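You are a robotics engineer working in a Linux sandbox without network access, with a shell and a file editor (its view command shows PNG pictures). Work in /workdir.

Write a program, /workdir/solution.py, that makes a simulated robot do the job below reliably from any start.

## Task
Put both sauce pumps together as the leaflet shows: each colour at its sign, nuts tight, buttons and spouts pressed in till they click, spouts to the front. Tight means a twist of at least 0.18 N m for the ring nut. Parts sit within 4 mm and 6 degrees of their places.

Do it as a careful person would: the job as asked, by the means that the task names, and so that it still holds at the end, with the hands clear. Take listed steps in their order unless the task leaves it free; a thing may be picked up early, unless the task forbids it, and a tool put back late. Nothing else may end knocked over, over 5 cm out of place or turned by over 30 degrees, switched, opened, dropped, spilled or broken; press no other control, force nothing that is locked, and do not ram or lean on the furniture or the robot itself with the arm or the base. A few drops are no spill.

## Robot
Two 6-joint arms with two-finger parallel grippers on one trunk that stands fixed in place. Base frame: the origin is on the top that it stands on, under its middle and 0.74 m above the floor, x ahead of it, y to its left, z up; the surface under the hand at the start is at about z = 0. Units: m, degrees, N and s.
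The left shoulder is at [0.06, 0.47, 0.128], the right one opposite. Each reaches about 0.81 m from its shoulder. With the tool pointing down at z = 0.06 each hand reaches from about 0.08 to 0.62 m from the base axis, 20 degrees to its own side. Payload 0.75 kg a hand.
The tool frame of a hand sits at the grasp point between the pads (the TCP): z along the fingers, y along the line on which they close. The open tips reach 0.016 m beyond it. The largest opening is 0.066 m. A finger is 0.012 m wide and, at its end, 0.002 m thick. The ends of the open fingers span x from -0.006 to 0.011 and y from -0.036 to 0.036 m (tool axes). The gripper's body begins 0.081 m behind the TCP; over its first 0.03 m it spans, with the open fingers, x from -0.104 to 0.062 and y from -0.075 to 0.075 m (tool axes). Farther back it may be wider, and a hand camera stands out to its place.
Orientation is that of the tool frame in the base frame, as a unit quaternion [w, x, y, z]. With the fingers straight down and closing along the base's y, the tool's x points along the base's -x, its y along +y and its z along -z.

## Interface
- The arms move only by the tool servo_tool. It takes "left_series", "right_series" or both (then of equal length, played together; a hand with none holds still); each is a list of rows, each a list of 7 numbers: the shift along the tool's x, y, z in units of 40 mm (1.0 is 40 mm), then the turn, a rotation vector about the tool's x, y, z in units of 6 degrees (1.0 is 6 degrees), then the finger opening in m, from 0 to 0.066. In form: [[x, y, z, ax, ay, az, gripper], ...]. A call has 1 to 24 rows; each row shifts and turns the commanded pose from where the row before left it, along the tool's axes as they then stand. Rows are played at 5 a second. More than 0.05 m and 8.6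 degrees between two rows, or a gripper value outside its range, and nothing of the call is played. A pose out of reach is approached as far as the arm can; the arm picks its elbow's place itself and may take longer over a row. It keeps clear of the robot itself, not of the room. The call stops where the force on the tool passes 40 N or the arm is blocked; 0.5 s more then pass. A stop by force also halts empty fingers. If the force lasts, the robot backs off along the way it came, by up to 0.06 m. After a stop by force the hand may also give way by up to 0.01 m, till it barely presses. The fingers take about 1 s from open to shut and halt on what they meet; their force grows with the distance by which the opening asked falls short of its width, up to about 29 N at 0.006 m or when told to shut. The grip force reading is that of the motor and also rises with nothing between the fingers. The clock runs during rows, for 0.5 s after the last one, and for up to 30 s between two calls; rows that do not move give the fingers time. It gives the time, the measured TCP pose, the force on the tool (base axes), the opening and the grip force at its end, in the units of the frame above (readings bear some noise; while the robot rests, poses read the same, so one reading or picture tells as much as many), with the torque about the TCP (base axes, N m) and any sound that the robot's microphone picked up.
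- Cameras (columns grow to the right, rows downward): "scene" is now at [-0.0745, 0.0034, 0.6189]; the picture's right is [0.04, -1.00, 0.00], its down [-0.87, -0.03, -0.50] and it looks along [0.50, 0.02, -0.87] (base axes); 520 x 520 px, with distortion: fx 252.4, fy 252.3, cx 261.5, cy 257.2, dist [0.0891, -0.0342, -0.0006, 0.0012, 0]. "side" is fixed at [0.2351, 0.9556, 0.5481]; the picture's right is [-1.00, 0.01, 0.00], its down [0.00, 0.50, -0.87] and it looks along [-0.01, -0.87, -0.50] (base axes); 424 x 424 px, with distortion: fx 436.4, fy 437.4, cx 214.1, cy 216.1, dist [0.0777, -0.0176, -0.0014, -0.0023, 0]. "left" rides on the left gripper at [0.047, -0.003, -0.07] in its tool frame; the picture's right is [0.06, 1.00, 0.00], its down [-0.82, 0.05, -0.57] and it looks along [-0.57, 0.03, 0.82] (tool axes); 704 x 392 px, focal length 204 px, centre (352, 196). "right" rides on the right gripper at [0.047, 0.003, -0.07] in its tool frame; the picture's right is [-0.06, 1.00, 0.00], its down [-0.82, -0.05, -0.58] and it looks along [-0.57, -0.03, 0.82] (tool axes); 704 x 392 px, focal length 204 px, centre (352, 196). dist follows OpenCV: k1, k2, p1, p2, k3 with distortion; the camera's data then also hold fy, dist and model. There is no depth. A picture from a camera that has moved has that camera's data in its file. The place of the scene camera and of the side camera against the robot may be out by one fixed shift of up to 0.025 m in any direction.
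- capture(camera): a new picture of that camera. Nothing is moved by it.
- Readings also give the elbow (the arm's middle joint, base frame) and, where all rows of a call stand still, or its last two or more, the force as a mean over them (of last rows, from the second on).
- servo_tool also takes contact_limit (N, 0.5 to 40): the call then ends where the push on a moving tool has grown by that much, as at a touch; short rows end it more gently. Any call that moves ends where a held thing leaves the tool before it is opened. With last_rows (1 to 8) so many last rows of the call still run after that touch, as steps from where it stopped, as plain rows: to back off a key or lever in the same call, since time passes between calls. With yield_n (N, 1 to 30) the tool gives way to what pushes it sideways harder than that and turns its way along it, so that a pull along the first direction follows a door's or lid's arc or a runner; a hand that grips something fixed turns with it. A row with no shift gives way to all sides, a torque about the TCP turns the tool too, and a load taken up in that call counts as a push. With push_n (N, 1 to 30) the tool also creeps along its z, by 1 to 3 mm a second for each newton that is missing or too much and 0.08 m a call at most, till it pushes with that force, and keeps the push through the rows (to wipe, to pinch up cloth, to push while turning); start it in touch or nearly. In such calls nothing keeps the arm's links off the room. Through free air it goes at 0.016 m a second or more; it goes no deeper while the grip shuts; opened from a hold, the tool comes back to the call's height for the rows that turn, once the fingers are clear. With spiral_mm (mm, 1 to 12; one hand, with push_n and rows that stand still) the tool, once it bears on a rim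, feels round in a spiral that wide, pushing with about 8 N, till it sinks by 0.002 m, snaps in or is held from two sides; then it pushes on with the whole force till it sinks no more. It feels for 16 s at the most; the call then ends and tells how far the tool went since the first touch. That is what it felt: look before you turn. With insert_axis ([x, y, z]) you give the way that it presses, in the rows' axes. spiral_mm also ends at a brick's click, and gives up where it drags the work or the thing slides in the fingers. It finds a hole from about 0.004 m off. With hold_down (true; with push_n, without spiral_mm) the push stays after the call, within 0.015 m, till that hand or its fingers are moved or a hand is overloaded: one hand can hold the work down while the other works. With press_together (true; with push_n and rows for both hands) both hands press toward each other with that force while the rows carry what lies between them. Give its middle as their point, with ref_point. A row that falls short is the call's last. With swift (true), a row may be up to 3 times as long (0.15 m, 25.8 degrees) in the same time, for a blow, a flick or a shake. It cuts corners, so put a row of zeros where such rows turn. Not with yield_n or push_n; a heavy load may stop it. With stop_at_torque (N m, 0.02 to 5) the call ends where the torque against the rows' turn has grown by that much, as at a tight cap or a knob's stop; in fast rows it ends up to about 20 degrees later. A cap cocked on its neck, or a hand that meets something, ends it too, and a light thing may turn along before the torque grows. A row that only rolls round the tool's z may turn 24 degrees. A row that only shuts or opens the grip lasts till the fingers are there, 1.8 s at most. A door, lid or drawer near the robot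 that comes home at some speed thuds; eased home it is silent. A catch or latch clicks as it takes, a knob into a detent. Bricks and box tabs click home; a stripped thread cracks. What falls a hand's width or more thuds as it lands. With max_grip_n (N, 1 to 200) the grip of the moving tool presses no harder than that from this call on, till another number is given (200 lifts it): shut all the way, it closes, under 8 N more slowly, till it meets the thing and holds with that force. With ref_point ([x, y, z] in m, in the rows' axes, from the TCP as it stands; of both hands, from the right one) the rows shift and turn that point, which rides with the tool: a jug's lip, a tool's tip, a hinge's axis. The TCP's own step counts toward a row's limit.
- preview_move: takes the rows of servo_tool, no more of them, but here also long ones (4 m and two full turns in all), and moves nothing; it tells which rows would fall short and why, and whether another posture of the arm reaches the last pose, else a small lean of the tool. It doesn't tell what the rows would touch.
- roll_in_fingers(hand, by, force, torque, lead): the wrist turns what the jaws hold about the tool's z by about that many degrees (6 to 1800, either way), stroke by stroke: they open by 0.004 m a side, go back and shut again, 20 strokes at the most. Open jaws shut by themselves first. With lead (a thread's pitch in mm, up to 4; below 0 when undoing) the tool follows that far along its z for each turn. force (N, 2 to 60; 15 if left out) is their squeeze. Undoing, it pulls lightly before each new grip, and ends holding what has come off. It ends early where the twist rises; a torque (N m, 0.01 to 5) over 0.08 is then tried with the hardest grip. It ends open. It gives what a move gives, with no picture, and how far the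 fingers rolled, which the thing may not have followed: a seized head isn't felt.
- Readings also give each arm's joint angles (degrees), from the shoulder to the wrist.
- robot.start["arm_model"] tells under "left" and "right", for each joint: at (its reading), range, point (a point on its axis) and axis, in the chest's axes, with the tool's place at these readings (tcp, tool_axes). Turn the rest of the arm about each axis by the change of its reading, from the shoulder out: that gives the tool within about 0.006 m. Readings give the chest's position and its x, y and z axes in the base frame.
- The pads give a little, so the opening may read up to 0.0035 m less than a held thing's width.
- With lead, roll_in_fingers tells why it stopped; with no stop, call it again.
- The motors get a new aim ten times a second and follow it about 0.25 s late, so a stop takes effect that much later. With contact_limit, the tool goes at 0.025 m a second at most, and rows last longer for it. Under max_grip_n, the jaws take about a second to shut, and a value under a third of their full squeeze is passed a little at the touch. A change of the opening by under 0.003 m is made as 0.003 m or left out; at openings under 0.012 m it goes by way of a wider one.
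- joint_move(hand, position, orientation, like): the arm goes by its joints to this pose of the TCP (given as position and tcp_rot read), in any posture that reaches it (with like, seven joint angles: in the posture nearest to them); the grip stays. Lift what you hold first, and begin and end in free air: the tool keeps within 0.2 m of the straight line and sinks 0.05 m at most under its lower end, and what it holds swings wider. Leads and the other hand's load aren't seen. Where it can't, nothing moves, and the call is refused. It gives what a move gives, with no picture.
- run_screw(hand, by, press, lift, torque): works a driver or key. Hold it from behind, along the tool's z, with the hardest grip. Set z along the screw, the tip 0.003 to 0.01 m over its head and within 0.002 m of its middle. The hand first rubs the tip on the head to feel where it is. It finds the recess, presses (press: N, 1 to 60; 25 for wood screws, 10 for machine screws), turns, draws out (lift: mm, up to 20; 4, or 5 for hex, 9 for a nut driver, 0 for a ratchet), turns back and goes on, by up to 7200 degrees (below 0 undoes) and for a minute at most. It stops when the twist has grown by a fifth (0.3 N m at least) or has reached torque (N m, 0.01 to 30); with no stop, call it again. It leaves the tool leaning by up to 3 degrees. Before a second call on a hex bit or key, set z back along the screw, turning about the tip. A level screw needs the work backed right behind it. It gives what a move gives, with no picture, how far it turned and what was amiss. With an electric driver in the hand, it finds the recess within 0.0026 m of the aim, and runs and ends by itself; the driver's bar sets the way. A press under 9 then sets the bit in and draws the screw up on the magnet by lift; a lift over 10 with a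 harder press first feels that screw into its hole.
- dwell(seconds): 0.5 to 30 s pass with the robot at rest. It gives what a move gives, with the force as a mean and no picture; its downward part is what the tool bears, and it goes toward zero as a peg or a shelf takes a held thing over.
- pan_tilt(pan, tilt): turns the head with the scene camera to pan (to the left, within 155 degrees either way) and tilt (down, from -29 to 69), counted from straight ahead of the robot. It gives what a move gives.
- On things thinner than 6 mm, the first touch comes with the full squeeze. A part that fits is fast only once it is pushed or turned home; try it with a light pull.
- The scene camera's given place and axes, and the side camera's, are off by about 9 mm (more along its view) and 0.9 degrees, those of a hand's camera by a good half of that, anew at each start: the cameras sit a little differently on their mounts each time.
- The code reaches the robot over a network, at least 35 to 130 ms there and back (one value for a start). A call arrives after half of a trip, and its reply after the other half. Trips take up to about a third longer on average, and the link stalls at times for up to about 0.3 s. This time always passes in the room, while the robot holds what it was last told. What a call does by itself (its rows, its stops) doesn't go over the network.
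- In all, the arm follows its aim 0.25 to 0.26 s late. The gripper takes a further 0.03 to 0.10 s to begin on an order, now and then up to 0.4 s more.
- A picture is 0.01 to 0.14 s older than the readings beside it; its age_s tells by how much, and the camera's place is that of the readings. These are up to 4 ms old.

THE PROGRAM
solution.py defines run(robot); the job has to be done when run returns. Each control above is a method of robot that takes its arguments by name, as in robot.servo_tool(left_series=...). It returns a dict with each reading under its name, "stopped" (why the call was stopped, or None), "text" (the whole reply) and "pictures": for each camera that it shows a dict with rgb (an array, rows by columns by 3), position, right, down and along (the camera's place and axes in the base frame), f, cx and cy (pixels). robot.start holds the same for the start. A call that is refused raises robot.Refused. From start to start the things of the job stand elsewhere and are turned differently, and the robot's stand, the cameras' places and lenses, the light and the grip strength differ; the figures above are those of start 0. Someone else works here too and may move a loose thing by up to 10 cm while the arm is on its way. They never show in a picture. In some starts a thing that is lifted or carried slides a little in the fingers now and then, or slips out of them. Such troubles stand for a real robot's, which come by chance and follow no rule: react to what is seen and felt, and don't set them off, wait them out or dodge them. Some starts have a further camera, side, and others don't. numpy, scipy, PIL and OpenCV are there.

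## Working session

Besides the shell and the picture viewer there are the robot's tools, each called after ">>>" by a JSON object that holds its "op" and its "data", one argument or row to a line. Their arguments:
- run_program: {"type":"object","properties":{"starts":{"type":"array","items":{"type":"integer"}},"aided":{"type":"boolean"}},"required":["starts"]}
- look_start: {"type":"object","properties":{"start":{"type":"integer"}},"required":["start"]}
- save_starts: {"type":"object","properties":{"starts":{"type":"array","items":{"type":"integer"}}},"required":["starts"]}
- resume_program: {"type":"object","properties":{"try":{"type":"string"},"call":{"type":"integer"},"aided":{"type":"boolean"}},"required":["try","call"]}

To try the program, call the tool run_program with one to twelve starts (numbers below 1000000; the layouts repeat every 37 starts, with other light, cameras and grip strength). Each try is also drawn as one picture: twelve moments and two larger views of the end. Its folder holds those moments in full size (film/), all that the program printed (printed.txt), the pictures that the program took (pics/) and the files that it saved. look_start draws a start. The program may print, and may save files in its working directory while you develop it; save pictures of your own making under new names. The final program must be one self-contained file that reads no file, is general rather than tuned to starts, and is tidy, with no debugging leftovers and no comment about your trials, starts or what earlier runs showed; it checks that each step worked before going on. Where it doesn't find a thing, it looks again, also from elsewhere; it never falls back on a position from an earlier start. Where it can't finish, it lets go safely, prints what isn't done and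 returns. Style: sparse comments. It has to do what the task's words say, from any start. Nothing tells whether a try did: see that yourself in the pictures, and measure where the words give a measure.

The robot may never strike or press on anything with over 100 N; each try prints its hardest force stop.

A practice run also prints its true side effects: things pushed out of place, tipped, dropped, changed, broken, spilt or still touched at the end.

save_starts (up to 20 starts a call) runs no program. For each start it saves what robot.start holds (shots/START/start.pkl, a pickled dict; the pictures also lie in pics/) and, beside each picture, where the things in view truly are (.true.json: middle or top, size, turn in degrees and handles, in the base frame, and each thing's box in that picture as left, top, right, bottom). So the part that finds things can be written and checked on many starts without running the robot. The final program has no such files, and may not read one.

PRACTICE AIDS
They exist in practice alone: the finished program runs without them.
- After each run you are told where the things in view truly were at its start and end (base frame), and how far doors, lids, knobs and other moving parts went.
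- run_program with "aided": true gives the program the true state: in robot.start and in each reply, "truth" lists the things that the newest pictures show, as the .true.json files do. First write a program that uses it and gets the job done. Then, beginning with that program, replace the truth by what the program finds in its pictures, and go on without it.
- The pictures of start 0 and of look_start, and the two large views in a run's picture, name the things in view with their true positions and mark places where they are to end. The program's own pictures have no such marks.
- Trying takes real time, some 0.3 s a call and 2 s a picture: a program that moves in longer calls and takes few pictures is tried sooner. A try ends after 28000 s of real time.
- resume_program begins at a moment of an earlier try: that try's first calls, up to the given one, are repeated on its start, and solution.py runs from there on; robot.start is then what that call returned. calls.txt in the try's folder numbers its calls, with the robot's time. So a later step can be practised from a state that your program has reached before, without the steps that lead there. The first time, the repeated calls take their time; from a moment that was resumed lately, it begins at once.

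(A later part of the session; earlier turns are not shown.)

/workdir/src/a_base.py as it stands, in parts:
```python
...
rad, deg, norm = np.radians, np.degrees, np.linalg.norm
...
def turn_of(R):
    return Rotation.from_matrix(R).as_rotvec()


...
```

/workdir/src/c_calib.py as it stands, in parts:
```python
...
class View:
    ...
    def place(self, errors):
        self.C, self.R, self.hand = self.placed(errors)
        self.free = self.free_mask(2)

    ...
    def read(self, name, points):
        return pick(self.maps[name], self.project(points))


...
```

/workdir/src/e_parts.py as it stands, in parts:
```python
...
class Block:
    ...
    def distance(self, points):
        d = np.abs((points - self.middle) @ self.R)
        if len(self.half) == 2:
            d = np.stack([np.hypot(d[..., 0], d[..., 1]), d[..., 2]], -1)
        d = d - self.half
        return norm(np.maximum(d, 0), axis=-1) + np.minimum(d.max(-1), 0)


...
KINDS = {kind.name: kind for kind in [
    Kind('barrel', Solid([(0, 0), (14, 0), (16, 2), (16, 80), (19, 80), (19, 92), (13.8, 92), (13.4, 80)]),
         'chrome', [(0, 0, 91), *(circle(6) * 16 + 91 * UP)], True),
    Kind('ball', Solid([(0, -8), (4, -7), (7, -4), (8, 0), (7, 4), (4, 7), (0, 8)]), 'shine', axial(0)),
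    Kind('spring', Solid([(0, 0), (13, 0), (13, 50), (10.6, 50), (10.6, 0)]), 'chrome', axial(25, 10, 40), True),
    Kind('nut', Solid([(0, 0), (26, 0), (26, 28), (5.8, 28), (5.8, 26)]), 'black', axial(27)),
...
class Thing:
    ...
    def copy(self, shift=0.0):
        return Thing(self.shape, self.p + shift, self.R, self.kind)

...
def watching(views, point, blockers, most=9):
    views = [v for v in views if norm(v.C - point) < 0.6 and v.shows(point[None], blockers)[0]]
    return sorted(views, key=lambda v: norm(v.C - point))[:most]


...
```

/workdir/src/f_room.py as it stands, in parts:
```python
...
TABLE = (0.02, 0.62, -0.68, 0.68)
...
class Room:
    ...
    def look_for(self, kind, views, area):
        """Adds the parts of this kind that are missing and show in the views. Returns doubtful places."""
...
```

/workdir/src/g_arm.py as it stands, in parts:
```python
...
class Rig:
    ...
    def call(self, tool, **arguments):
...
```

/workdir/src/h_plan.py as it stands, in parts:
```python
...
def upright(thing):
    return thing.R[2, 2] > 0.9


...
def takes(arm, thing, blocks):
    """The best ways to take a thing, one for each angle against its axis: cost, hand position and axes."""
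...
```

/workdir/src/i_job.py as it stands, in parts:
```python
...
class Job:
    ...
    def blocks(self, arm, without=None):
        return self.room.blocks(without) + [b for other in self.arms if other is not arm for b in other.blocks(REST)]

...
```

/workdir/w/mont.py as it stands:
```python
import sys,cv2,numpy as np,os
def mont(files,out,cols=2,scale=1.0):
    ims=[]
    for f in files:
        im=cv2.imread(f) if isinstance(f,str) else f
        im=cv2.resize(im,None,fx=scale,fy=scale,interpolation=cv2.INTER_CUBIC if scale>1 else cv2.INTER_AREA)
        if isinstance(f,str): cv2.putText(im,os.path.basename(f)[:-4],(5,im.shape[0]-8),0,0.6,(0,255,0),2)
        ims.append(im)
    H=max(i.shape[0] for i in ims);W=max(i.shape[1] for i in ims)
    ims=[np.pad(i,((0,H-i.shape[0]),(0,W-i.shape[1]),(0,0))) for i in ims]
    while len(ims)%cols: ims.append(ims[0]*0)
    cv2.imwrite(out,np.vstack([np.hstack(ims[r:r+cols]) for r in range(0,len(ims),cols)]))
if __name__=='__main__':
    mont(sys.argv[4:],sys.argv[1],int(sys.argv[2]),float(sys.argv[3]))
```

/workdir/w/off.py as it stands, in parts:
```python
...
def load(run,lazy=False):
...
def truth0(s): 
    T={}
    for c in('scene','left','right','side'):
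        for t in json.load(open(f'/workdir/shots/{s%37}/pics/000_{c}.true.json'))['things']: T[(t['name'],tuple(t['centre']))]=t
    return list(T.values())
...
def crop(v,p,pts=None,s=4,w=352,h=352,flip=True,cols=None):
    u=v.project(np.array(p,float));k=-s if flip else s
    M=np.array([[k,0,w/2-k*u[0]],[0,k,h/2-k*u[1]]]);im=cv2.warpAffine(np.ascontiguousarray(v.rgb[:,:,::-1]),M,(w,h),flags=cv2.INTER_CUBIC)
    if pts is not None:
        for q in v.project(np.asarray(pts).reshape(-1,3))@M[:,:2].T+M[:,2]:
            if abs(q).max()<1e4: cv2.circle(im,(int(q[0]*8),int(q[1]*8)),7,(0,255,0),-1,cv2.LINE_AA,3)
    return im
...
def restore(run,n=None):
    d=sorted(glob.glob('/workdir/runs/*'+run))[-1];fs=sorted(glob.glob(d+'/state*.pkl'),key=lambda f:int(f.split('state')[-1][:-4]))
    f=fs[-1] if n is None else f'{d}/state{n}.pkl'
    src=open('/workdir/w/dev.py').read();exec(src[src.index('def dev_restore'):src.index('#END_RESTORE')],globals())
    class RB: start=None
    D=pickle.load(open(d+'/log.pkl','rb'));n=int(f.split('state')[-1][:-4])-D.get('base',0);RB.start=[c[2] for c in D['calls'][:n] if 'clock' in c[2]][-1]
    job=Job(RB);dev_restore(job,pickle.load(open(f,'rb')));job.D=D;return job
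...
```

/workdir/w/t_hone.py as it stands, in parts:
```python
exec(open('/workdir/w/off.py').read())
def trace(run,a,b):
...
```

>>> {"op": "run_program", "data": {
  "starts": [0,1,3,6,7,10],
  "aided": true
}}

```text
start 0: the program ran to its end; ended at 1053 s after 526 calls; force stops 0; side effects: none; picture: runs/027_start0/film.png
truly, at the start (base frame, m): sauce stand middle [0.199, -0.001, 0.071], turned -10.0 degrees; pump barrel middle [0.353, 0.351, 0.054], turned -167.0 degrees; valve ball middle [0.29, 0.438, 0.016], turned 134.0 degrees; pump spring middle [0.388, 0.295, 0.033], turned -150.0 degrees; red plunger middle [0.304, -0.298, 0.04], turned 33.0 degrees; pump barrel middle [0.429, -0.121, 0.046], turned 80.0 degrees; valve ball middle [0.423, -0.391, 0.008], turned -89.0 degrees; pump spring middle [0.194, -0.383, 0.033], turned 155.0 degrees; yellow plunger middle [0.289, 0.318, 0.04], turned 16.0 degrees; ring nut middle [0.237, 0.408, 0.022], turned -93.0 degrees; red pump button middle [0.232, 0.331, 0.022], turned -93.0 degrees; spout middle [0.322, 0.24, 0.044], turned -93.0 degrees; ring nut middle [0.225, -0.205, 0.022], turned -87.0 degrees; yellow pump button middle [0.242, -0.267, 0.022], turned 76.0 degrees; spout middle [0.328, -0.362, 0.044], turned -87.0 degrees; grey parts tray middle [0.287, 0.33, 0.015], turned -93.0 degrees
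truly, at the end (base frame, m): sauce stand middle [0.199, -0.001, 0.071], turned -10.0 degrees; pump barrel middle [0.142, 0.025, 0.107], turned 155.0 degrees; valve ball middle [0.261, 0.003, 0.073], turned 76.0 degrees; pump spring middle [0.143, 0.025, 0.096], turned 107.0 degrees; red plunger middle [0.142, 0.025, 0.153], turned 54.0 degrees; pump barrel middle [0.261, 0.003, 0.107], turned 109.0 degrees; valve ball middle [0.142, 0.025, 0.073], turned 24.0 degrees; pump spring middle [0.261, 0.003, 0.096], turned 79.0 degrees; yellow plunger middle [0.26, 0.003, 0.153], turned -17.0 degrees; ring nut middle [0.143, 0.024, 0.143], turned -104.0 degrees; red pump button middle [0.142, 0.025, 0.188], turned -108.0 degrees; spout middle [0.127, -0.066, 0.162], turned -9.0 degrees; ring nut middle [0.261, 0.004, 0.143], turned -149.0 degrees; yellow pump button middle [0.26, 0.003, 0.188], turned 134.0 degrees; spout middle [0.244, -0.087, 0.162], turned -11.0 degrees; grey parts tray middle [0.287, 0.33, 0.015], turned -93.0 degrees
UNDONE []

start 1: the program ran to its end; ended at 1027 s after 515 calls; force stops 0; side effects: none; picture: runs/027_start1/film.png
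truly, at the start (base frame, m): sauce stand middle [0.269, 0.026, 0.071], turned 174.0 degrees; pump barrel middle [0.307, 0.275, 0.054], turned 110.0 degrees; valve ball middle [0.325, 0.179, 0.008], turned 96.0 degrees; pump spring middle [0.157, 0.197, 0.025], turned 106.0 degrees; red plunger middle [0.317, -0.254, 0.04], turned -88.0 degrees; pump barrel middle [0.347, -0.167, 0.054], turned -88.0 degrees; valve ball middle [0.226, -0.347, 0.016], turned -164.0 degrees; pump spring middle [0.37, -0.231, 0.033], turned -88.0 degrees; yellow plunger middle [0.354, 0.335, 0.04], turned -35.0 degrees; ring nut middle [0.235, 0.385, 0.022], turned -90.0 degrees; red pump button middle [0.235, 0.308, 0.022], turned -90.0 degrees; spout middle [0.329, 0.222, 0.044], turned -90.0 degrees; ring nut middle [0.204, -0.178, 0.022], turned -142.0 degrees; yellow pump button middle [0.225, -0.261, 0.022], turned -88.0 degrees; spout middle [0.322, -0.344, 0.044], turned -88.0 degrees; grey parts tray middle [0.29, 0.31, 0.015], turned -90.0 degrees
truly, at the end (base frame, m): sauce stand middle [0.269, 0.026, 0.071], turned 174.0 degrees; pump barrel middle [0.207, 0.017, 0.107], turned 97.0 degrees; pump spring middle [0.207, 0.016, 0.096], turned 76.0 degrees; red plunger middle [0.327, 0.004, 0.153], turned -71.0 degrees; pump barrel middle [0.327, 0.004, 0.107], turned -79.0 degrees; pump spring middle [0.326, 0.004, 0.096], turned -69.0 degrees; yellow plunger middle [0.207, 0.017, 0.153], turned -89.0 degrees; ring nut middle [0.327, 0.005, 0.143], turned 81.0 degrees; red pump button middle [0.327, 0.005, 0.188], turned -37.0 degrees; spout middle [0.335, 0.096, 0.162], turned 176.0 degrees; ring nut middle [0.207, 0.017, 0.143], turned -151.0 degrees; yellow pump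 button middle [0.207, 0.017, 0.188], turned -96.0 degrees; spout middle [0.217, 0.109, 0.162], turned 174.0 degrees; grey parts tray middle [0.289, 0.31, 0.015], turned -90.0 degrees; purple parts tray middle [0.28, -0.257, 0.015], turned -88.0 degrees; sauce pump leaflet middle [0.544, 0.429, 0.133], turned -91.0 degrees
UNDONE []

start 3: the program ran to its end; ended at 1186 s after 616 calls; force stops 0; side effects: sp spout1 is still touched; picture: runs/027_start3/film.png
truly, at the start (base frame, m): sauce stand middle [0.268, 0.034, 0.071], turned 169.0 degrees; pump barrel middle [0.369, 0.314, 0.054], turned 1.0 degrees; valve ball middle [0.371, 0.264, 0.016], turned 5.0 degrees; pump spring middle [0.435, 0.32, 0.033], turned -176.0 degrees; red plunger middle [0.451, -0.256, 0.04], turned -59.0 degrees; pump barrel middle [0.361, -0.198, 0.054], turned 46.0 degrees; valve ball middle [0.356, -0.261, 0.016], turned -81.0 degrees; pump spring middle [0.357, -0.304, 0.033], turned 73.0 degrees; yellow plunger middle [0.358, 0.409, 0.04], turned 149.0 degrees; ring nut middle [0.289, 0.386, 0.022], turned -88.0 degrees; red pump button middle [0.311, 0.308, 0.022], turned -96.0 degrees; spout middle [0.39, 0.227, 0.044], turned -88.0 degrees; ring nut middle [0.286, -0.242, 0.022], turned -77.0 degrees; yellow pump button middle [0.303, -0.317, 0.022], turned -77.0 degrees; spout middle [0.415, -0.379, 0.044], turned -77.0 degrees; grey parts tray middle [0.347, 0.313, 0.015], turned -88.0 degrees
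truly, at the end (base frame, m): sauce stand middle [0.269, 0.036, 0.071], turned 169.0 degrees; pump barrel middle [0.206, 0.032, 0.107], turned -54.0 degrees; valve ball middle [0.206, 0.032, 0.073], turned -172.0 degrees; pump spring middle [0.206, 0.032, 0.096], turned 105.0 degrees; red plunger middle [0.325, 0.009, 0.153], turned -40.0 degrees; pump barrel middle [0.325, 0.009, 0.107], turned 60.0 degrees; pump spring middle [0.325, 0.009, 0.096], turned 104.0 degrees; yellow plunger middle [0.207, 0.032, 0.153], turned 97.0 degrees; ring nut middle [0.207, 0.032, 0.143], turned -105.0 degrees; red pump button middle [0.325, 0.009, 0.188], turned -126.0 degrees; spout middle [0.39, 0.227, 0.044], turned -88.0 degrees; ring nut middle [0.325, 0.01, 0.143], turned -118.0 degrees; yellow pump button middle [0.207, 0.032, 0.188], turned -32.0 degrees; spout middle [0.24, -0.427, 0.324], turned -76.0 degrees; grey parts tray middle [0.347, 0.313, 0.015], turned -88.0 degrees; purple parts tray middle [0.356, -0.302, 0.015], turned -77.0 degrees
Trying again: the stand is not where it was
Trying again: the stand is not where it was
Trying again: the stand is not where it was
Trying again: the stand is not where it was
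UNDONE [('spout', 'red')]

start 6: the program ran to its end; ended at 664 s after 350 calls; force stops 0; side effects: none; picture: runs/027_start6/film.png
truly, at the start (base frame, m): sauce stand middle [0.239, -0.059, 0.071], turned 22.0 degrees; pump barrel middle [0.385, 0.399, 0.046], turned 75.0 degrees; valve ball middle [0.472, 0.301, 0.008], turned -175.0 degrees; pump spring middle [0.367, 0.332, 0.033], turned -148.0 degrees; red plunger middle [0.355, -0.279, 0.04], turned -156.0 degrees; pump barrel middle [0.47, -0.176, 0.046], turned -99.0 degrees; valve ball middle [0.367, -0.438, 0.008], turned -101.0 degrees; pump spring middle [0.366, -0.214, 0.033], turned 158.0 degrees; yellow plunger middle [0.382, 0.234, 0.04], turned -29.0 degrees; ring nut middle [0.299, 0.348, 0.022], turned -40.0 degrees; red pump button middle [0.297, 0.223, 0.022], turned -144.0 degrees; spout middle [0.379, 0.172, 0.044], turned -90.0 degrees; ring nut middle [0.285, -0.235, 0.022], turned -90.0 degrees; yellow pump button middle [0.285, -0.312, 0.022], turned -90.0 degrees; spout middle [0.38, -0.398, 0.044], turned -90.0 degrees; grey parts tray middle [0.34, 0.26, 0.015], turned -90.0 degrees
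truly, at the end (base frame, m): sauce stand middle [0.239, -0.059, 0.071], turned 22.0 degrees; pump barrel middle [0.289, -0.023, 0.107], turned 8.0 degrees; valve ball middle [0.472, 0.301, 0.008], turned -175.0 degrees; pump spring middle [0.367, 0.332, 0.033], turned -148.0 degrees; red plunger middle [0.355, -0.279, 0.04], turned -156.0 degrees; pump barrel middle [0.178, -0.068, 0.107], turned -37.0 degrees; valve ball middle [0.367, -0.438, 0.008], turned -101.0 degrees; pump spring middle [0.366, -0.214, 0.033], turned 158.0 degrees; yellow plunger middle [0.382, 0.234, 0.04], turned -29.0 degrees; ring nut middle [0.299, 0.348, 0.022], turned -40.0 degrees; red pump button middle [0.297, 0.223, 0.022], turned -144.0 degrees; spout middle [0.379, 0.172, 0.044], turned -90.0 degrees; ring nut middle [0.285, -0.235, 0.022], turned -90.0 degrees; yellow pump button middle [0.285, -0.312, 0.022], turned -90.0 degrees; spout middle [0.38, -0.398, 0.044], turned -90.0 degrees; purple parts tray middle [0.34, -0.31, 0.015], turned -90.0 degrees
Trying again: there is no way to bring the ball
Trying again: there is no way to bring the ball
Trying again: there is no way to bring the ball
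Trying again: there is no way to bring the ball
UNDONE [('ball', 'red')]

start 7: the program ran to its end; ended at 775 s after 407 calls; force stops 0; side effects: none; picture: runs/027_start7/film.png
truly, at the start (base frame, m): sauce stand middle [0.246, -0.086, 0.071], turned 168.0 degrees; pump barrel middle [0.36, 0.169, 0.054], turned -109.0 degrees; valve ball middle [0.309, 0.071, 0.016], turned -126.0 degrees; pump spring middle [0.362, 0.295, 0.025], turned -71.0 degrees; red plunger middle [0.299, -0.544, 0.032], turned -14.0 degrees; pump barrel middle [0.447, -0.324, 0.054], turned 115.0 degrees; valve ball middle [0.207, -0.277, 0.008], turned -7.0 degrees; pump spring middle [0.473, -0.541, 0.025], turned -113.0 degrees; yellow plunger middle [0.421, 0.13, 0.04], turned -88.0 degrees; ring nut middle [0.292, 0.233, 0.022], turned -88.0 degrees; red pump button middle [0.295, 0.167, 0.022], turned 168.0 degrees; spout middle [0.392, 0.073, 0.044], turned -88.0 degrees; ring nut middle [0.311, -0.327, 0.022], turned -90.0 degrees; yellow pump button middle [0.31, -0.404, 0.022], turned -90.0 degrees; spout middle [0.404, -0.491, 0.044], turned -90.0 degrees; grey parts tray middle [0.35, 0.16, 0.015], turned -88.0 degrees
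truly, at the end (base frame, m): sauce stand middle [0.246, -0.086, 0.071], turned 168.0 degrees; pump barrel middle [0.185, -0.088, 0.107], turned -148.0 degrees; pump spring middle [0.185, -0.088, 0.096], turned -59.0 degrees; red plunger middle [0.299, -0.544, 0.032], turned -14.0 degrees; pump barrel middle [0.302, -0.113, 0.107], turned 154.0 degrees; pump spring middle [0.473, -0.541, 0.025], turned -113.0 degrees; yellow plunger middle [0.421, 0.13, 0.04], turned -88.0 degrees; ring nut middle [0.292, 0.233, 0.022], turned -88.0 degrees; red pump button middle [0.295, 0.167, 0.022], turned 168.0 degrees; spout middle [0.392, 0.073, 0.044], turned -88.0 degrees; ring nut middle [0.311, -0.327, 0.022], turned -90.0 degrees; yellow pump button middle [0.31, -0.404, 0.022], turned -90.0 degrees; spout middle [0.404, -0.491, 0.044], turned -90.0 degrees; purple parts tray middle [0.365, -0.403, 0.015], turned -90.0 degrees; grey parts tray middle [0.35, 0.16, 0.015], turned -88.0 degrees; sauce pump leaflet middle [0.605, 0.264, 0.133], turned -90.0 degrees
Trying again: a spring is not in sight
Trying again: a spring is not in sight
Trying again: a spring is not in sight
Trying again: a spring is not in sight
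UNDONE [('spring', 'red')]

start 10: the program ran to its end; ended at 1366 s after 675 calls; force stops 0; side effects: none; picture: runs/027_start10/film.png
truly, at the start (base frame, m): sauce stand middle [0.24, 0.017, 0.071], turned 34.0 degrees; pump barrel middle [0.44, 0.404, 0.054], turned -156.0 degrees; valve ball middle [0.334, 0.196, 0.008], turned -148.0 degrees; pump spring middle [0.243, 0.332, 0.033], turned 44.0 degrees; red plunger middle [0.326, -0.316, 0.04], turned -79.0 degrees; pump barrel middle [0.351, -0.234, 0.054], turned -75.0 degrees; valve ball middle [0.407, -0.364, 0.016], turned -23.0 degrees; pump spring middle [0.407, -0.268, 0.033], turned -101.0 degrees; yellow plunger middle [0.347, 0.346, 0.04], turned -17.0 degrees; ring nut middle [0.296, 0.405, 0.022], turned -94.0 degrees; red pump button middle [0.294, 0.265, 0.022], turned -34.0 degrees; spout middle [0.377, 0.236, 0.044], turned -94.0 degrees; ring nut middle [0.294, -0.196, 0.022], turned -101.0 degrees; yellow pump button middle [0.279, -0.272, 0.022], turned -101.0 degrees; spout middle [0.355, -0.374, 0.044], turned -101.0 degrees; grey parts tray middle [0.345, 0.327, 0.015], turned -94.0 degrees
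truly, at the end (base frame, m): sauce stand middle [0.239, 0.017, 0.071], turned 35.0 degrees; pump barrel middle [0.28, 0.064, 0.107], turned 153.0 degrees; valve ball middle [0.28, 0.064, 0.073], turned -13.0 degrees; pump spring middle [0.28, 0.064, 0.096], turned 12.0 degrees; red plunger middle [0.182, -0.005, 0.153], turned -75.0 degrees; pump barrel middle [0.181, -0.005, 0.107], turned -27.0 degrees; pump spring middle [0.182, -0.005, 0.096], turned -61.0 degrees; yellow plunger middle [0.28, 0.064, 0.153], turned -57.0 degrees; ring nut middle [0.28, 0.064, 0.143], turned -98.0 degrees; red pump button middle [0.294, 0.265, 0.022], turned -34.0 degrees; spout middle [0.377, 0.236, 0.044], turned -94.0 degrees; ring nut middle [0.181, -0.004, 0.143], turned -31.0 degrees; yellow pump button middle [0.395, -0.097, 0.014], turned -50.0 degrees; spout middle [0.355, -0.374, 0.044], turned -101.0 degrees; grey parts tray middle [0.345, 0.326, 0.015], turned -94.0 degrees; purple parts tray middle [0.333, -0.28, 0.015], turned -101.0 degrees
Trying again: the red pump's nut is not down and tight
Trying again: the stand is not where it was
Trying again: the stand is not where it was
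Trying again: the stand is not where it was
Trying again: the stand is not where it was
UNDONE [('button', 'red')]
```

```bash
cd /workdir; for s in 0 1 3 6 7 10; do tail -1 runs/027_start$s/dbg.txt; done; grep -n "STEP spout" -A22 runs/027_start3/dbg.txt | cut -c1-160 | head -40; echo; grep "tighten red" -A75 runs/027_start10/dbg.txt | grep -v EXTRA | cut -c1-160
```

```text
[526] MEM 359 CPU 72
[515] MEM 358 CPU 83
[616] MEM 360 CPU 86
[350] MEM 358 CPU 85
[407] MEM 357 CPU 143
[675] MEM 359 CPU 67
235:[461] STEP spout red 4.4 [4.4, inf, 0.6, 0.6]
236-[461] take right spout tilt 21 [ 0.45 -0.37  0.01] 
237-[464]   relocate [ 0.28 -0.31 -0.03] score 0.47
238-[469]   miss [ 0.61 -0.15  0.35] width 9.6 ERR 1,-1,1 t0/2
239-[472]   in hand [-0.03 -0.   -0.01] [-0.01 -0.05  0.03] score 0.30 width 9.6 ERR 2,-0,2 t0/1
240-[475]   in hand [0.19 0.14 0.08] [-0.08  0.2   0.36] score 0.32 width 9.6 ERR -0,-0,-1 t1/0
241-[475]   stand moved [ 1.17  2.09 -0.05] -0.1 score 0.30
242-[475] TROUBLE the stand is not where it was
243-[514] LOOKED 17 {'spout': 1}
244-[519]   in hand [0.25 0.03 0.1 ] [-0.15  0.28  0.45] score 0.32 width 9.6 ERR -1,1,-1 t1/1
245-[519]   stand moved [ 1.12  0.79 -0.05] -0.0 score 0.31
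246-[519] TROUBLE the stand is not where it was
247-[559] LOOKED 17 {'spout': 1}
248-[563]   in hand [0.21 0.05 0.09] [-0.12  0.27  0.4 ] score 0.32 width 9.6 ERR -1,1,-1 t1/1
249-[563]   stand moved [ 0.61  0.39 -0.02] -0.0 score 0.27
250-[563] TROUBLE the stand is not where it was
251-[602] LOOKED 17 {'spout': 1}
252-[607]   in hand [0.18 0.04 0.08] [-0.15  0.23  0.47] score 0.32 width 9.6 ERR -1,1,-2 t1/1
253-[607]   stand moved [ 1.46  0.45 -0.07] -0.0 score 0.29
254-[607] TROUBLE the stand is not where it was
255-[614]   in hand [0.16 0.03 0.07] [-0.17  0.21  0.52] score 0.31 width 9.6 ERR -1,1,-1 t1/1
256-[614]   stand moved [ 1.02  0.66 -0.05] -0.0 score 0.32
257-[616] DONE 1185.9 [('spout', 'red'), ('spout', 'yellow')]

[303] tighten red right [ 0.75 -0.97 -2.8 ] [75.01 27.75 63.22 -0.18 89.49 -0.24] [-150.  150.]
[309]   stroke 300 [-0.23 -0.41  1.98] [-0.   -1.12  2.29] [0.   0.09 0.  ] width 50.7 tilt 1.2
[318]   stroke 600 [-0.18 -0.37 -1.84] [ 0.77 -0.85 -2.71] [0.03 0.01 0.01] width 50.8 tilt 2.6
[327]   stroke 900 [ 0.22 -0.11  0.28] [ 0.83 -1.1  -4.83] [-0.45  0.01  0.03] width 50.8 tilt 2.8
[336]   stroke 1200 [ 0.09 -0.66  1.39] [ 0.78 -0.74  1.64] [-0.25  0.19  0.02] width 51.0 tilt 1.9
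[346]   stroke 1500 [ 0.26 -0.14  0.06] [ 0.62  0.71 -4.77] [0.18 0.02 0.08] width 51.2 tilt 1.9
[355]   stroke 1799 [-0.67 -0.21  1.7 ] [-0.74  7.26 16.21] [ 0.31 -0.16  0.28] width 27.2 tilt 1.9
[359]   stand moved [-2.13  1.27 -0.37] 0.3 score 0.51
[359]   tight None [0.52 0.5  0.48 0.46 0.45 0.43 0.42 0.41 0.4  0.39 0.38 0.37 0.36 0.34 0.33]
[359]    T ring nut [181.  -5. 143.] tilt 0 dyaw -66 stand [239.  17.  71.] 35.0
[359] TROUBLE the red pump's nut is not down and tight
[435] LOOKED 34 {}
[437]   stand moved [-2.57  1.11 -0.1 ] -0.1 score 0.46
[440] tighten red right [ 0.17  0.09 -0.57] [75.03 27.55 63.09  0.04 89.72  0.45] [-150.  150.]
[444]   STOP servo_tool stopped in row 6 (right hand): the torque grew by the amount asked; the commanded pose is now the measured one
[444]   stroke 24 [ 0.37  0.02 -0.95] [ 1.07  0.69 -1.65] [-0.37  0.14 -0.17] width 51.5 tilt 1.3
[446]     cinch -126.3 0.12
[447]     cinch -126.2 0.40
[448]     cinch -125.5 0.62
[453]   stand moved [-1.19  0.91 -0.19] 0.1 score 0.46
[453]   tight True [0.45 0.43 0.4  0.38 0.37 0.36 0.35 0.34 0.32 0.31 0.29 0.28 0.27 0.26 0.26]
[453]    T ring nut [181.  -5. 143.] tilt 0 dyaw -66 stand [239.  17.  71.] 35.0
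[453] STATE 453
[457]   stand moved [-0.11  0.03  0.38] -0.1 score 0.58
[460] tighten yellow left [-1.28  0.09 -2.68] [61.09 21.68 73.52  0.01 85.11  0.27] [ 150. -150.]
[471]   stroke 300 [ 0.04 -1.21  0.37] [0.43 0.87 1.14] [-0.02 -0.18 -0.02] width 50.8 tilt 1.7
[479]   stroke 600 [-0.34  0.66  0.49] [1.32 0.27 2.41] [0.25 0.1  0.  ] width 51.0 tilt 1.8
[488]   stroke 900 [ 0.3  -0.29  1.75] [0.85 0.52 0.16] [-0.35 -0.08  0.02] width 51.2 tilt 2.2
[496]   STOP servo_tool stopped in row 17 (left hand): the torque grew by the amount asked; the commanded pose is now the measured one
[496]   stroke 1138 [-0.67  0.16  0.76] [-4.04 -2.02  2.82] [ 0.36  0.17 -0.16] width 51.2 tilt 2.5
[498]     cinch -87.6 0.22
[499]     cinch -87.8 0.34
[500]     cinch -88.9 0.42
[501]     cinch -89.9 0.46
[502]     cinch -90.7 0.55
[507]   stand moved [0.39 0.6  0.07] -0.1 score 0.64
[507]   tight True [0.55 0.55 0.53 0.51 0.49 0.46 0.44 0.43 0.42 0.41 0.39 0.38 0.37 0.35 0.34]
[507]    T ring nut [280.  64. 143.] tilt 0 dyaw -133 stand [239.  17.  71.] 35.0
[507] STATE 507
[507] STEP button yellow 1.1 [0.3, 1.1]
[507] take right yellow button tilt 22 [ 0.29 -0.27  0.01] 
[510]   relocate [-0.33  0.57 -0.03] score 0.57
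[514]   miss [-0.66  0.14  0.72] width 36.3 ERR 2,0,-0 t0/0
[517]   in hand [ 0.12 -0.05 -0.04] [ 0.06  0.13 -0.03] score 0.42 width 36.3 ERR 2,2,-0 t0/0
[519]   in hand [ 0.05  0.08 -0.04] [ 0.02 -0.26  0.01] score 0.35 width 36.3 ERR -3,1,-3 t11/11
[519]   stand moved [-0.07  0.29  0.01] -0.0 score 0.11
[519] TROUBLE the stand is not where it was
[558] LOOKED 17 {'yellow button': 1}
[561]   in hand MOVED [ 2.02 -0.    4.98] [ 0.01 -0.05  0.  ] score 0.36 width 36.3 ERR -3,1,-4 t10/12
[561]   stand moved [ 0.47 -0.86 -0.03] -0.0 score 0.08
[561] TROUBLE the stand is not where it was
[596] LOOKED 16 {'yellow button': 1}
[599]   in hand [1.74 0.04 5.09] [ 0.06 -0.42  0.01] score 0.41 width 36.3 ERR -1,3,-3 t2/3
[603]   in hand [1.19 0.05 5.3 ] [ 0.05 -1.26  0.03] score 0.42 width 36.3 ERR 0,2,-2 t0/0
[604]   set down [ 0.71  0.31 -1.4 ] tilt 21
[607]   relocate [-0.39 -0.26 -0.15] score 0.51
[607] STEP button yellow 0.9 [0.3, 0.9]
[607] take right yellow button tilt 22 [ 0.4  -0.09 -0.  ] 
[610]   relocate [-0.23 -0.11 -0.15] score 0.53
[615]   miss [0.32 0.75 1.56] width 36.3 ERR 0,2,-1 t0/0
[618]   in hand [-0.07 -0.07  0.03] [ 0.07 -0.09 -0.02] score 0.42 width 36.3 ERR -0,2,-1 t0/0
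[620]   in hand [ 0.14 -0.04 -0.07] [-0.03  0.09 -0.02] score 0.35 width 36.3 ERR -4,1,-3 t10/11
[620]   stand moved [-0.04  0.28  0.01] -0.0 score 0.12
[620] TROUBLE the stand is not where it was
[658] LOOKED 17 {'yellow button': 1}
[661]   in hand MOVED [ 1.88 -0.19  4.85] [-0.04  0.04 -0.01] score 0.34 width 36.3 ERR -4,0,-2 t11/13
[661]   stand moved [-0.08 -0.58 -0.02] 0.0 score 0.11
[661] TROUBLE the stand is not where it was
[666]   in hand MOVED [ 3.11 -0.12  9.75] [ 0.01 -0.58 -0.  ] score 0.43 width 36.3 ERR -0,2,-2 t2/3
[668]   in hand [ 2.95 -0.12  9.81] [ 0.02 -0.89 -0.  ] score 0.44 width 36.3 ERR 0,2,-2 t3/3
[670]   in hand [ 2.98 -0.07  9.8 ] [-0.04 -0.83  0.02] score 0.43 width 36.3 ERR 0,2,-2 t0/0
[671]   set down [ 0.14 -0.15 -1.03] tilt 21
[674]   relocate [-0.02  0.08 -0.13] score 0.53
[675] DONE 1366.3 [('button', 'red'), ('button', 'yellow'), ('spout', 'red'), ('spout', 'yellow')]
[675] MEM 359 CPU 67
```

```bash
cd /workdir && cat > w/sv.py <<'X'
# sv.py run:call[,call..] ... -> show pictures made at these calls (by label), w/a.png
exec(open('/workdir/w/off.py').read())
F=[]
for spec in sys.argv[1:]:
    r,c=spec.split(':');D,V=load(r,lazy=True);b=D.get('base',0)
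    for n in map(int,c.split(',')):
        v=max((v for v in V if v.call+b<=n),key=lambda v:v.call);im=cv2.imread(v.file)[::-1,::-1].copy();cv2.putText(im,f'{r} {v.call+b}',(3,14),0,.5,(255,255,0),2);F.append(im)
mont(F,'/workdir/w/a.png',min(2,len(F)),1)
X
python3 w/sv.py 027_start10:519,661 027_start3:475,563
```

```text
(no output)
```

View /workdir/w/a.png

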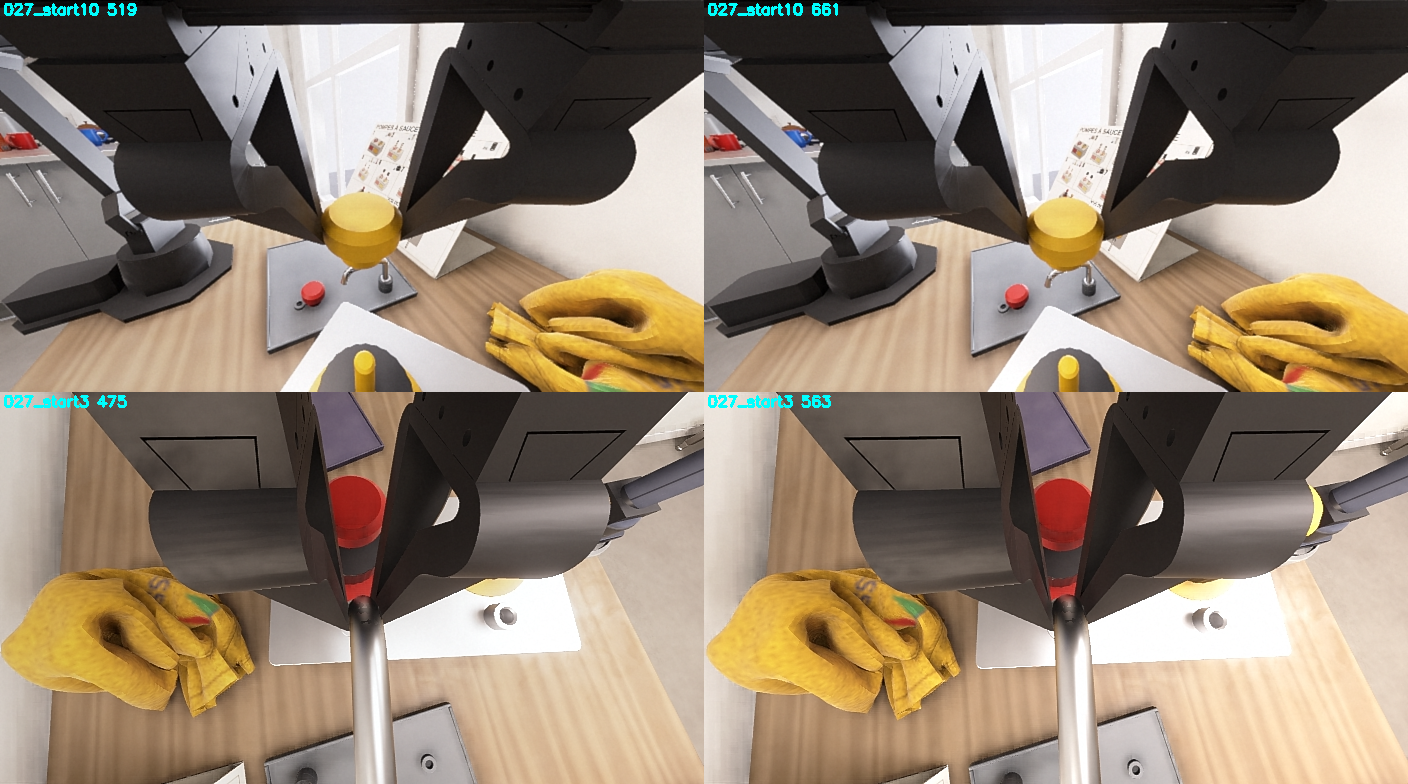

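```bash
cd /workdir && grep -E "SURVEY|STEP|LOOKED|TROUBLE" runs/027_start6/dbg.txt runs/027_start7/dbg.txt | cut -c12-200; cat > w/t18.py <<'X'
exec(open('w/off.py').read())
job=restore(sys.argv[1]);rm=job.room
for t in rm.loose: print(t.kind.name,t.p)
for b in rm.fixed[1:5]: print(b.middle,b.half,deg(turn_of(b.R)))
for t in rm.loose:
    if t.kind.sort==sys.argv[2]:
        for arm in job.arms:
            bl=job.blocks(arm,t);w=takes(arm,t,bl);print(t.p,arm.name,[round(x[0],1) for x in w],'gap',[round(float(b.distance(t.p)),3) for b in bl if b.distance(t.p)<0.03])
X
export OMP_NUM_THREADS=1; python3 w/t18.py 027_start6 ball; cat w/t_room.py
```

```text
art6/dbg.txt:[74] SURVEY {} but70 but74 plu64 plu62 nut52 nut51 bar66 bar64 spo55 spo45 spr49 spr38 bal78 bal72
art6/dbg.txt:[74] STEP barrel yellow 0.9 [0.4, 0.6, 0.9, 0.9]
art6/dbg.txt:[98] STEP barrel red 0.4 [0.4]
art6/dbg.txt:[125] STEP ball red inf [4.2, 4.2, inf, inf]
art6/dbg.txt:[125] TROUBLE there is no way to bring the ball
art6/dbg.txt:[201] LOOKED 34 {}
art6/dbg.txt:[201] STEP ball red inf [4.4, 4.4, inf, inf]
art6/dbg.txt:[201] TROUBLE there is no way to bring the ball
art6/dbg.txt:[273] LOOKED 33 {}
art6/dbg.txt:[273] STEP ball red inf [4.4, 4.3, inf, inf]
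art6/dbg.txt:[273] TROUBLE there is no way to bring the ball
art6/dbg.txt:[347] LOOKED 33 {}
art6/dbg.txt:[347] STEP ball red inf [4.4, 4.4, inf, inf]
art6/dbg.txt:[347] TROUBLE there is no way to bring the ball
art7/dbg.txt:[74] SURVEY {'spring': 1} but69 but79 plu57 plu48 nut61 nut61 bar72 bar54 spo51 spo41 spr39 bal69 bal69
art7/dbg.txt:[74] STEP barrel yellow 1.3 [0.4, 0.4, 2.7, 1.3]
art7/dbg.txt:[98] STEP barrel red 0.4 [0.4]
art7/dbg.txt:[121] STEP ball yellow 2.0 [1.3, 1.3, 2.1, 2.0]
art7/dbg.txt:[140] STEP ball red 1.3 [1.3]
art7/dbg.txt:[158] STEP spring yellow 1.1 [2.2, 1.1]
art7/dbg.txt:[182] TROUBLE a spring is not in sight
art7/dbg.txt:[257] LOOKED 34 {'spring': 1}
art7/dbg.txt:[257] TROUBLE a spring is not in sight
art7/dbg.txt:[328] LOOKED 33 {'spring': 1}
art7/dbg.txt:[328] TROUBLE a spring is not in sight
art7/dbg.txt:[402] LOOKED 33 {'spring': 1}
art7/dbg.txt:[402] TROUBLE a spring is not in sight
red button [0.3  0.22 0.01]
yellow button [ 0.29 -0.31  0.01]
red plunger [ 0.36 -0.28  0.01]
yellow plunger [0.39 0.23 0.01]
nut [0.3  0.35 0.01]
nut [ 0.29 -0.24  0.01]
spout [ 0.41 -0.4   0.01]
spout [0.42 0.17 0.01]
spring [ 0.37 -0.22  0.01]
spring [0.37 0.33 0.01]
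ball [0.48 0.3  0.01]
ball [ 0.37 -0.44  0.01]
[2.73 0.   0.  ] [2. 2. 2.] [0. 0. 0.]
[-0.   -2.68 -0.  ] [2. 2. 2.] [0. 0. 0.]
[2.64 0.   2.22] [2. 2. 2.] [0. 0. 0.]
[0.63 0.36 0.03] [0.1  0.2  0.22] [ 0.61 35.   -1.94]
[0.48 0.3  0.01] left [np.float64(3.3), np.float64(3.5), np.float64(3.7), np.float64(3.7), np.float64(4.1), np.float64(4.2), np.float64(4.5), np.float64(5.1), np.float64(5.6)] gap [0.01, 0.009, 0.015, 0.015]
[0.48 0.3  0.01] right [] gap [0.01, 0.009, 0.015, 0.015]
[ 0.37 -0.44  0.01] left [] gap [0.01, 0.008, 0.008]
[ 0.37 -0.44  0.01] right [] gap [0.01, 0.008, 0.008]
exec(open('/workdir/w/t_find.py').read().split("def test")[0])
def topview(rm,k=500):
    P=grid(np.arange(0.8,-0.1,-1/k),np.arange(0.75,-0.85,-1/k),[0])[:,:,0];im=np.zeros(P.shape[:2]+(3,),np.uint8)
    m,c=finish_map(V,'wood',P+UP*.004,[rm.stand]);im[...,1]=m*120
    B=rm.blocks()
    for ch,z in((2,0.011),(0,0.07)):
        g=np.ones(P.shape[:2])
        for b in B:
            n=b.distance(P[::8,::8]+UP*z)<0.03;n=cv2.resize(np.uint8(n),P.shape[1::-1],interpolation=0)>0;g[n]=np.minimum(g[n],b.distance(P[n]+UP*z))
        im[...,ch]=(g<0)*200
    return im
if __name__=='__main__':
  ims=[]
  for r in sys.argv[1].split(','):
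    D,V=loadcal(('007' if r in('0','28') else '009')+'_start'+r);V=[v for v in V if not hasattr(v,'tag')];T=truth0(D['start']);t0=time.time()
    rm=Room(V,D['X']);t1=time.time()-t0;ts=[t for t in T if t['name']=='sauce stand'][0];off=rm.stand.p-np.r_[ts['centre'][:2],.1257]
    o=[]
    for k in WANTED:
        tt=[t for t in T if t['name']==NM[k]];F=[f for f in rm.loose if f.kind.name==k];Dd=[f for f in rm.doubts if f.kind.name==k]
        w=['%d#%d'%(f.score*100,f.rank)+('' if min(norm(mid(f)-t['centre']-off) for t in tt)<0.009 else 'WRONG') for f in F]
        w+=['MISS']*rm.missing(KINDS[k])
        if Dd: f=max(Dd,key=lambda f:f.score);w.append(('x' if min(norm(mid(f)-t['centre']-off) for t in tt)>0.009 else 'ok')+'%d'%(f.score*100))
        if k in('spout','spring','ball') or 'plunger' in k or 'WRONG' in ''.join(w) or 'MISS' in w: o.append(k+' '+' '.join(w))
    print(r,'%.0fs'%t1,len(rm.trays),'walls %.2f %.2f'%(rm.walls[0].middle[0]-2,rm.walls[1].middle[1]+2),' | '.join(o),flush=True)
    ims.append(topview(rm,280))
  mont(ims,sys.argv[2],3,1)
```

```bash
cd /workdir && cat w/t_plan2.py; cat w/t_find.py | head -30; cat w/cover.py | head -40
```

```text
exec(open('/workdir/w/t_plan.py').read().split("if __name__")[0])
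def dbg(*a): L.append(' '.join(map(str,a)))
class RB: start=None
Arm.q=property(lambda s:REST)
for s in (map(int,sys.argv[1].split(',')) if ',' in sys.argv[1] else range(*map(int,sys.argv[1].split(':')))):
    job=Job(RB);job.room=rm=fake_room(s);o=[];t0=time.time()
    for sort in [s for s in STEPS if s!="twist"]:
      for n in range(6):
        L=[]
        if all(sort in p for p in job.pumps.values()): break
        try: thing,p,R,arm,seat=job.plan(sort)
        except Exception as e: o.append(f'{sort} FAIL {e!r} {L}');[job.pumps[c].setdefault(sort,Thing(KINDS['red plunger'].shape,job.seat('plunger',c).home,np.eye(3),KINDS['red plunger'])) for c in job.pumps];break
        h=thing.seen_from(p,R);rm.loose.remove(thing);c,R2=puts(arm,h,seat,job.blocks(arm));t=Thing(thing.shape,seat.home,R2@h.R if sort!='ball' else np.eye(3),thing.kind)
        cost=float(L[-1].split()[3])
        o.append('%s%s%s%s(%d>%d)%.0f'%('' if seat.colour else '*',sort[:3],'' if upright(thing) or sort=='ball' else '_',arm.name[0].upper(),between(R[:,2],-UP)*np.sign(-R[2,0]),between(R2[:,2],-UP)*np.sign(-R2[2,0]),cost))
        if seat.colour: job.pumps[seat.colour][sort]=t;rm.fitted.append(t)
        else: rm.loose.append(t)
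    print(s,' '.join(o),'%.0fs'%(time.time()-t0),flush=True)
exec(open('/workdir/w/off.py').read())
NM={'barrel':'pump barrel','ball':'valve ball','spring':'pump spring','nut':'ring nut','spout':'spout','red plunger':'red plunger','yellow plunger':'yellow plunger','red button':'red pump button','yellow button':'yellow pump button'}
OUT={}
def mid(t):
    c=t.shape.cloud
    return t.at([0.035,0,0.0365] if t.kind.name=='spout' else [0,0,(t.shape.height+t.shape.bottom)/2])
def test(run,kinds):
    D,V=loadcal(run);V=[v for v in V if not hasattr(v,'tag')];T=truth0(D['start'])
    t0=time.time();st=find_stand(V);ts=[t for t in T if t['name']=='sauce stand'][0]
    off=st.p-np.r_[ts['centre'][:2],.1257]
    0 and print('==',run,'stand',off*1000,'yaw %.1f'%((deg(np.arctan2(st.R[1,0],st.R[0,0]))-ts['yaw']+90)%180-90),'tilt %.2f'%between(st.R[:,2],UP),'%.1fs'%(time.time()-t0))
    for k in kinds:
        K=KINDS[k];tt=[t for t in T if t['name']==NM[k]];t0=time.time()
        F=search(K,V,[st],(0.02,0.62,-0.66,0.66),st.p[2]-.1257)
        if any(t['tilt']>45 for t in tt) and K.may_lie: F=sorted(F+search(K,V,[st],(0.02,0.62,-0.66,0.66),st.p[2]-.1257,True),key=lambda t:-t.score)
        o=[];seen=set();bad=0
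        for f in F:
            d=[(mid(f)-t['centre']-off)*1000 for t in tt];i=int(np.argmin([norm(x) for x in d]));mk=' '.join('%.2f'%m for m in getattr(f,'marks',[0,0])[:2])
            if norm(d[i])<16:
                if i not in seen: o.append('%d#%d(%d,%d,%d)'%(f.score*100,f.rank,*np.round(d[i]))+('t%.0f'%between(f.R[:,2],UP) if f.R[2,2]<.998 else ''))
                seen.add(i)
            elif bad<1: o.append('X%d'%(f.score*100));bad+=1
        OUT.setdefault(k,[]).append(str(D['start'])+': '+('MISS ' if len(seen)<len(tt) else '')+' '.join(o))
if __name__=='__main__':
    for r in sys.argv[1].replace('all','0,2,4,5,8,14,15,19,21,26,28,29,31,34').split(','): test(('007' if r in('0','28') else '009')+'_start'+r,sys.argv[2].split(',') if len(sys.argv)>2 else KINDS)
    for k,o in OUT.items(): print('==',k,' | '.join(o))
exec(open('/workdir/w/off.py').read())
_m=np.full((392,704),255,np.uint8)
cv2.fillPoly(_m,[np.array([[0,195],[280,145],[300,180],[215,392],[0,392]]),np.array([[704,195],[425,145],[405,180],[490,392],[704,392]])],0)
def cam(side,p,R):
    M=ry(-rad(35.1))@rz(rad(90-3.45*side));return p+R@[.0472,-.0029*side,-.0697],R@M
X,Y=np.meshgrid(np.arange(.62,-.05,-.01),np.arange(.68,-.68,-.01),indexing='ij');P=np.dstack([X,Y,0*X+.01]).reshape(-1,3)
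ST=[[t for t in truth0(s) if t['name']=='sauce stand'][0] for s in range(37)]
def vis(side,s):
    x,y,z,yaw,pitch,lean=s;C,R=cam(side,np.array([x,side*y,z]),hand_down(side*yaw,pitch,side*lean))
    Q=(P-C)@R;u=(204*Q[:,:2]/np.maximum(Q[:,2:],1e-3)+[352,196]).astype(int)
    ok=(u[:,0]>8)&(u[:,0]<696)&(u[:,1]>8)&(u[:,1]<384);ok[ok]=_m[u[ok,1],u[ok,0]]>0
    return C,ok*(norm(P-C,axis=1)<.45)
def hid(C,t):
    A=rz(rad(t['yaw']));c=np.r_[t['centre'][:2],.0625];o=(P-c)@A;d=(C-c)@A-o;h=np.array([.127,.072,.0625])
    a,b=(-h-o)/d,(h-o)/d;return np.maximum(np.minimum(a,b).max(1),0)<np.maximum(a,b).min(1)
def report(S):
    W=[vis(sd,s) for sd in(1,-1) for s in S];ims=[]
    for t in [None]+[ST[i] for i in (5,8,19,34,0)]:
        n=sum(w*(1 if t is None else ~hid(C,t)) for C,w in W).reshape(X.shape)
        im=cv2.applyColorMap(np.uint8(np.minimum(n,8)*31),cv2.COLORMAP_JET);im[n==0]=0;im=cv2.resize(im,None,fx=5,fy=5,interpolation=0)
        for s in range(37):
            for k in truth0(s):
                if 'ball' in k['name'] or 'spring' in k['name'] or 'barrel' in k['name']: cv2.circle(im,(int((.68-k['centre'][1])*500),int((.62-k['centre'][0])*500)),2,(255,255,255),-1)
        ims.append(im)
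    mont(ims,'w/a.png',2,1)
    o=[]
    for s in range(37):
        n=sum(w*~hid(C,ST[s]) for C,w in W)
        for k in truth0(s):
            if 'ball' in k['name']: o.append((int(n[norm(P[:,:2]-k['centre'][:2],axis=1).argmin()]),s))
    print(sorted(o)[:16])
if __name__=='__main__':
    D,V=load('007_start0',True);v=V[0];p,R=forward(1,v.q)[:2];print(R.T@v.told[1],R.T@cam(1,p,R)[1])
    report(SURVEY)
```

```bash
cd /workdir && cat w/t_plan.py | head -40; python3 - <<'X'
exec(open('w/off.py').read())
import collections
P=collections.defaultdict(list)
for s in range(37):
    for t in truth0(s): P[t['name']].append((s,*t['centre']))
for k in ('valve ball','pump spring','pump barrel','red plunger','yellow plunger','ring nut'):
    A=np.array(P[k]);print(k,len(A),'x',A[:,1].min(),A[:,1].max(),'y',A[:,2].min(),A[:,2].max(), [(int(a[0]),a[1],a[2]) for a in A.tolist() if abs(a[2])>0.47 or a[1]>0.49])
X
```

```text
exec(open('/workdir/w/t_find.py').read().split("def test")[0])
def fake_room(s):
    T=truth0(s);rm=Room.__new__(Room);ts=[t for t in T if t['name']=='sauce stand'][0]
    rm.stand=Thing(Stand(),np.r_[ts['centre'][:2],.1257],rz(rad(ts['yaw'])));rm.floor=0;rm.trays=[];rm.fitted=[];rm.loose=[]
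    rm.fixed=[Block([0,0,-1.002],[2,2,1]),Block([0,-2.6,0],[2,2,2]),post(0,0,.06,.04),post(-.02,0,.045,.7),*(post(*shoulder(side)[:2], *size) for side in (1, -1) for size in ((0.115, 0.04), (0.075, 0.16)))]
    for t in T:
        for k,n in NM.items():
            if n==t['name']:
                K=KINDS[k];R=np.eye(3)
                if k=='spout': R=rz(rad(t['yaw']-90));p=np.array(t['centre'])-R@[.035,0,.0365]
                else:
                    if t['tilt']>45 and k!='ball': R=rz(rad(t['yaw']))@ry(rad(t['tilt']))
                    p=np.array(t['centre'])-R@[0,0,(K.shape.height+K.shape.bottom)/2]
                rm.loose.append(Thing(K.shape,p,R,K))
    rm.holders=[post(*t.p[:2], 0.012, 0.03) for t in rm.loose if t.kind.name == 'spout'];return rm
if __name__=='__main__':
  arms=[Arm(None,n) for n in SIDE]
  for s in map(int,sys.argv[1].split(',')):
    rm=fake_room(s)
    for t in rm.loose:
        t0=time.time();o=[]
        for a in arms:
            W=takes(a,t,rm.blocks(t));o.append(' '.join('%d:%.1f'%(w[1],w[0]) for w in sorted(W,key=lambda w:w[0])[:5]))
        print(s,t.kind.name,t.p,o,'%.1fs'%(time.time()-t0))
valve ball 71 x 0.078 0.5 y -0.589 0.438 [(2, 0.5, 0.361), (4, 0.253, -0.506), (9, 0.462, -0.589), (16, 0.5, 0.066), (36, 0.402, -0.561)]
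pump spring 74 x 0.157 0.475 y -0.541 0.444 [(7, 0.473, -0.541)]
pump barrel 74 x 0.28 0.503 y -0.377 0.498 [(17, 0.503, -0.321), (19, 0.358, 0.498)]
red plunger 37 x 0.206 0.534 y -0.544 -0.151 [(7, 0.299, -0.544), (8, 0.342, -0.544), (19, 0.534, -0.343), (28, 0.405, -0.504), (30, 0.519, -0.151), (31, 0.522, -0.524)]
yellow plunger 37 x 0.151 0.451 y 0.13 0.44 []
ring nut 74 x 0.204 0.311 y -0.375 0.438 []
```

```bash
cd /workdir && cat > w/t19.py <<'X'
exec(open('w/off.py').read())
run,name=sys.argv[1:3];pt=np.array(eval(sys.argv[3]))
job=restore(run,74);rm=job.room;D,V=load(run);V=V[:34]
for v in V: v.place(job.arms[v.side<0].errors)
T=truth0(int(run.split('start')[1]));ts=[t for t in T if t['name']=='sauce stand'][0];pt=pt+rm.stand.p-np.r_[ts['centre'][:2],.1257]
W=watching(V,pt,[rm.stand]);print([round(float(norm(v.C-pt)),2) for v in W],[b.middle for b in rm.fixed[1:3]])
mont([crop(v,pt,None,3,280,280) for v in W],'w/a.png',5,1)
rm.loose=[t for t in rm.loose if t.kind.name!=name]
d=rm.look_for(KINDS[name],V,TABLE)
for t in [t for t in rm.loose if t.kind.name==name]+d[:8]: print(t.p,'%.2f'%t.score,t.rank,upright(t))
X
export OMP_NUM_THREADS=1; python3 w/t19.py 027_start7 spring "[0.473,-0.541,0.025]"
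```

```text
[0.34, 0.36, 0.36, 0.4, 0.41, 0.42, 0.51, 0.53] [array([2.73, 0.  , 0.  ]), array([-0.  , -2.78, -0.  ])]
[0.36 0.3  0.  ] 0.39 2 True
[ 0.5  -0.57  0.02] 0.17 5 False
[ 0.29 -0.47  0.02] 0.14 2 False
[ 0.48 -0.55  0.01] 0.11 1 True
[ 0.48 -0.55  0.01] 0.11 1 True
[0.03 0.68 0.01] 0.10 22 True
[ 0.29 -0.46  0.  ] 0.09 4 True
[ 0.29 -0.46  0.  ] 0.09 3 True
[ 0.49 -0.44  0.02] 0.09 7 False
```

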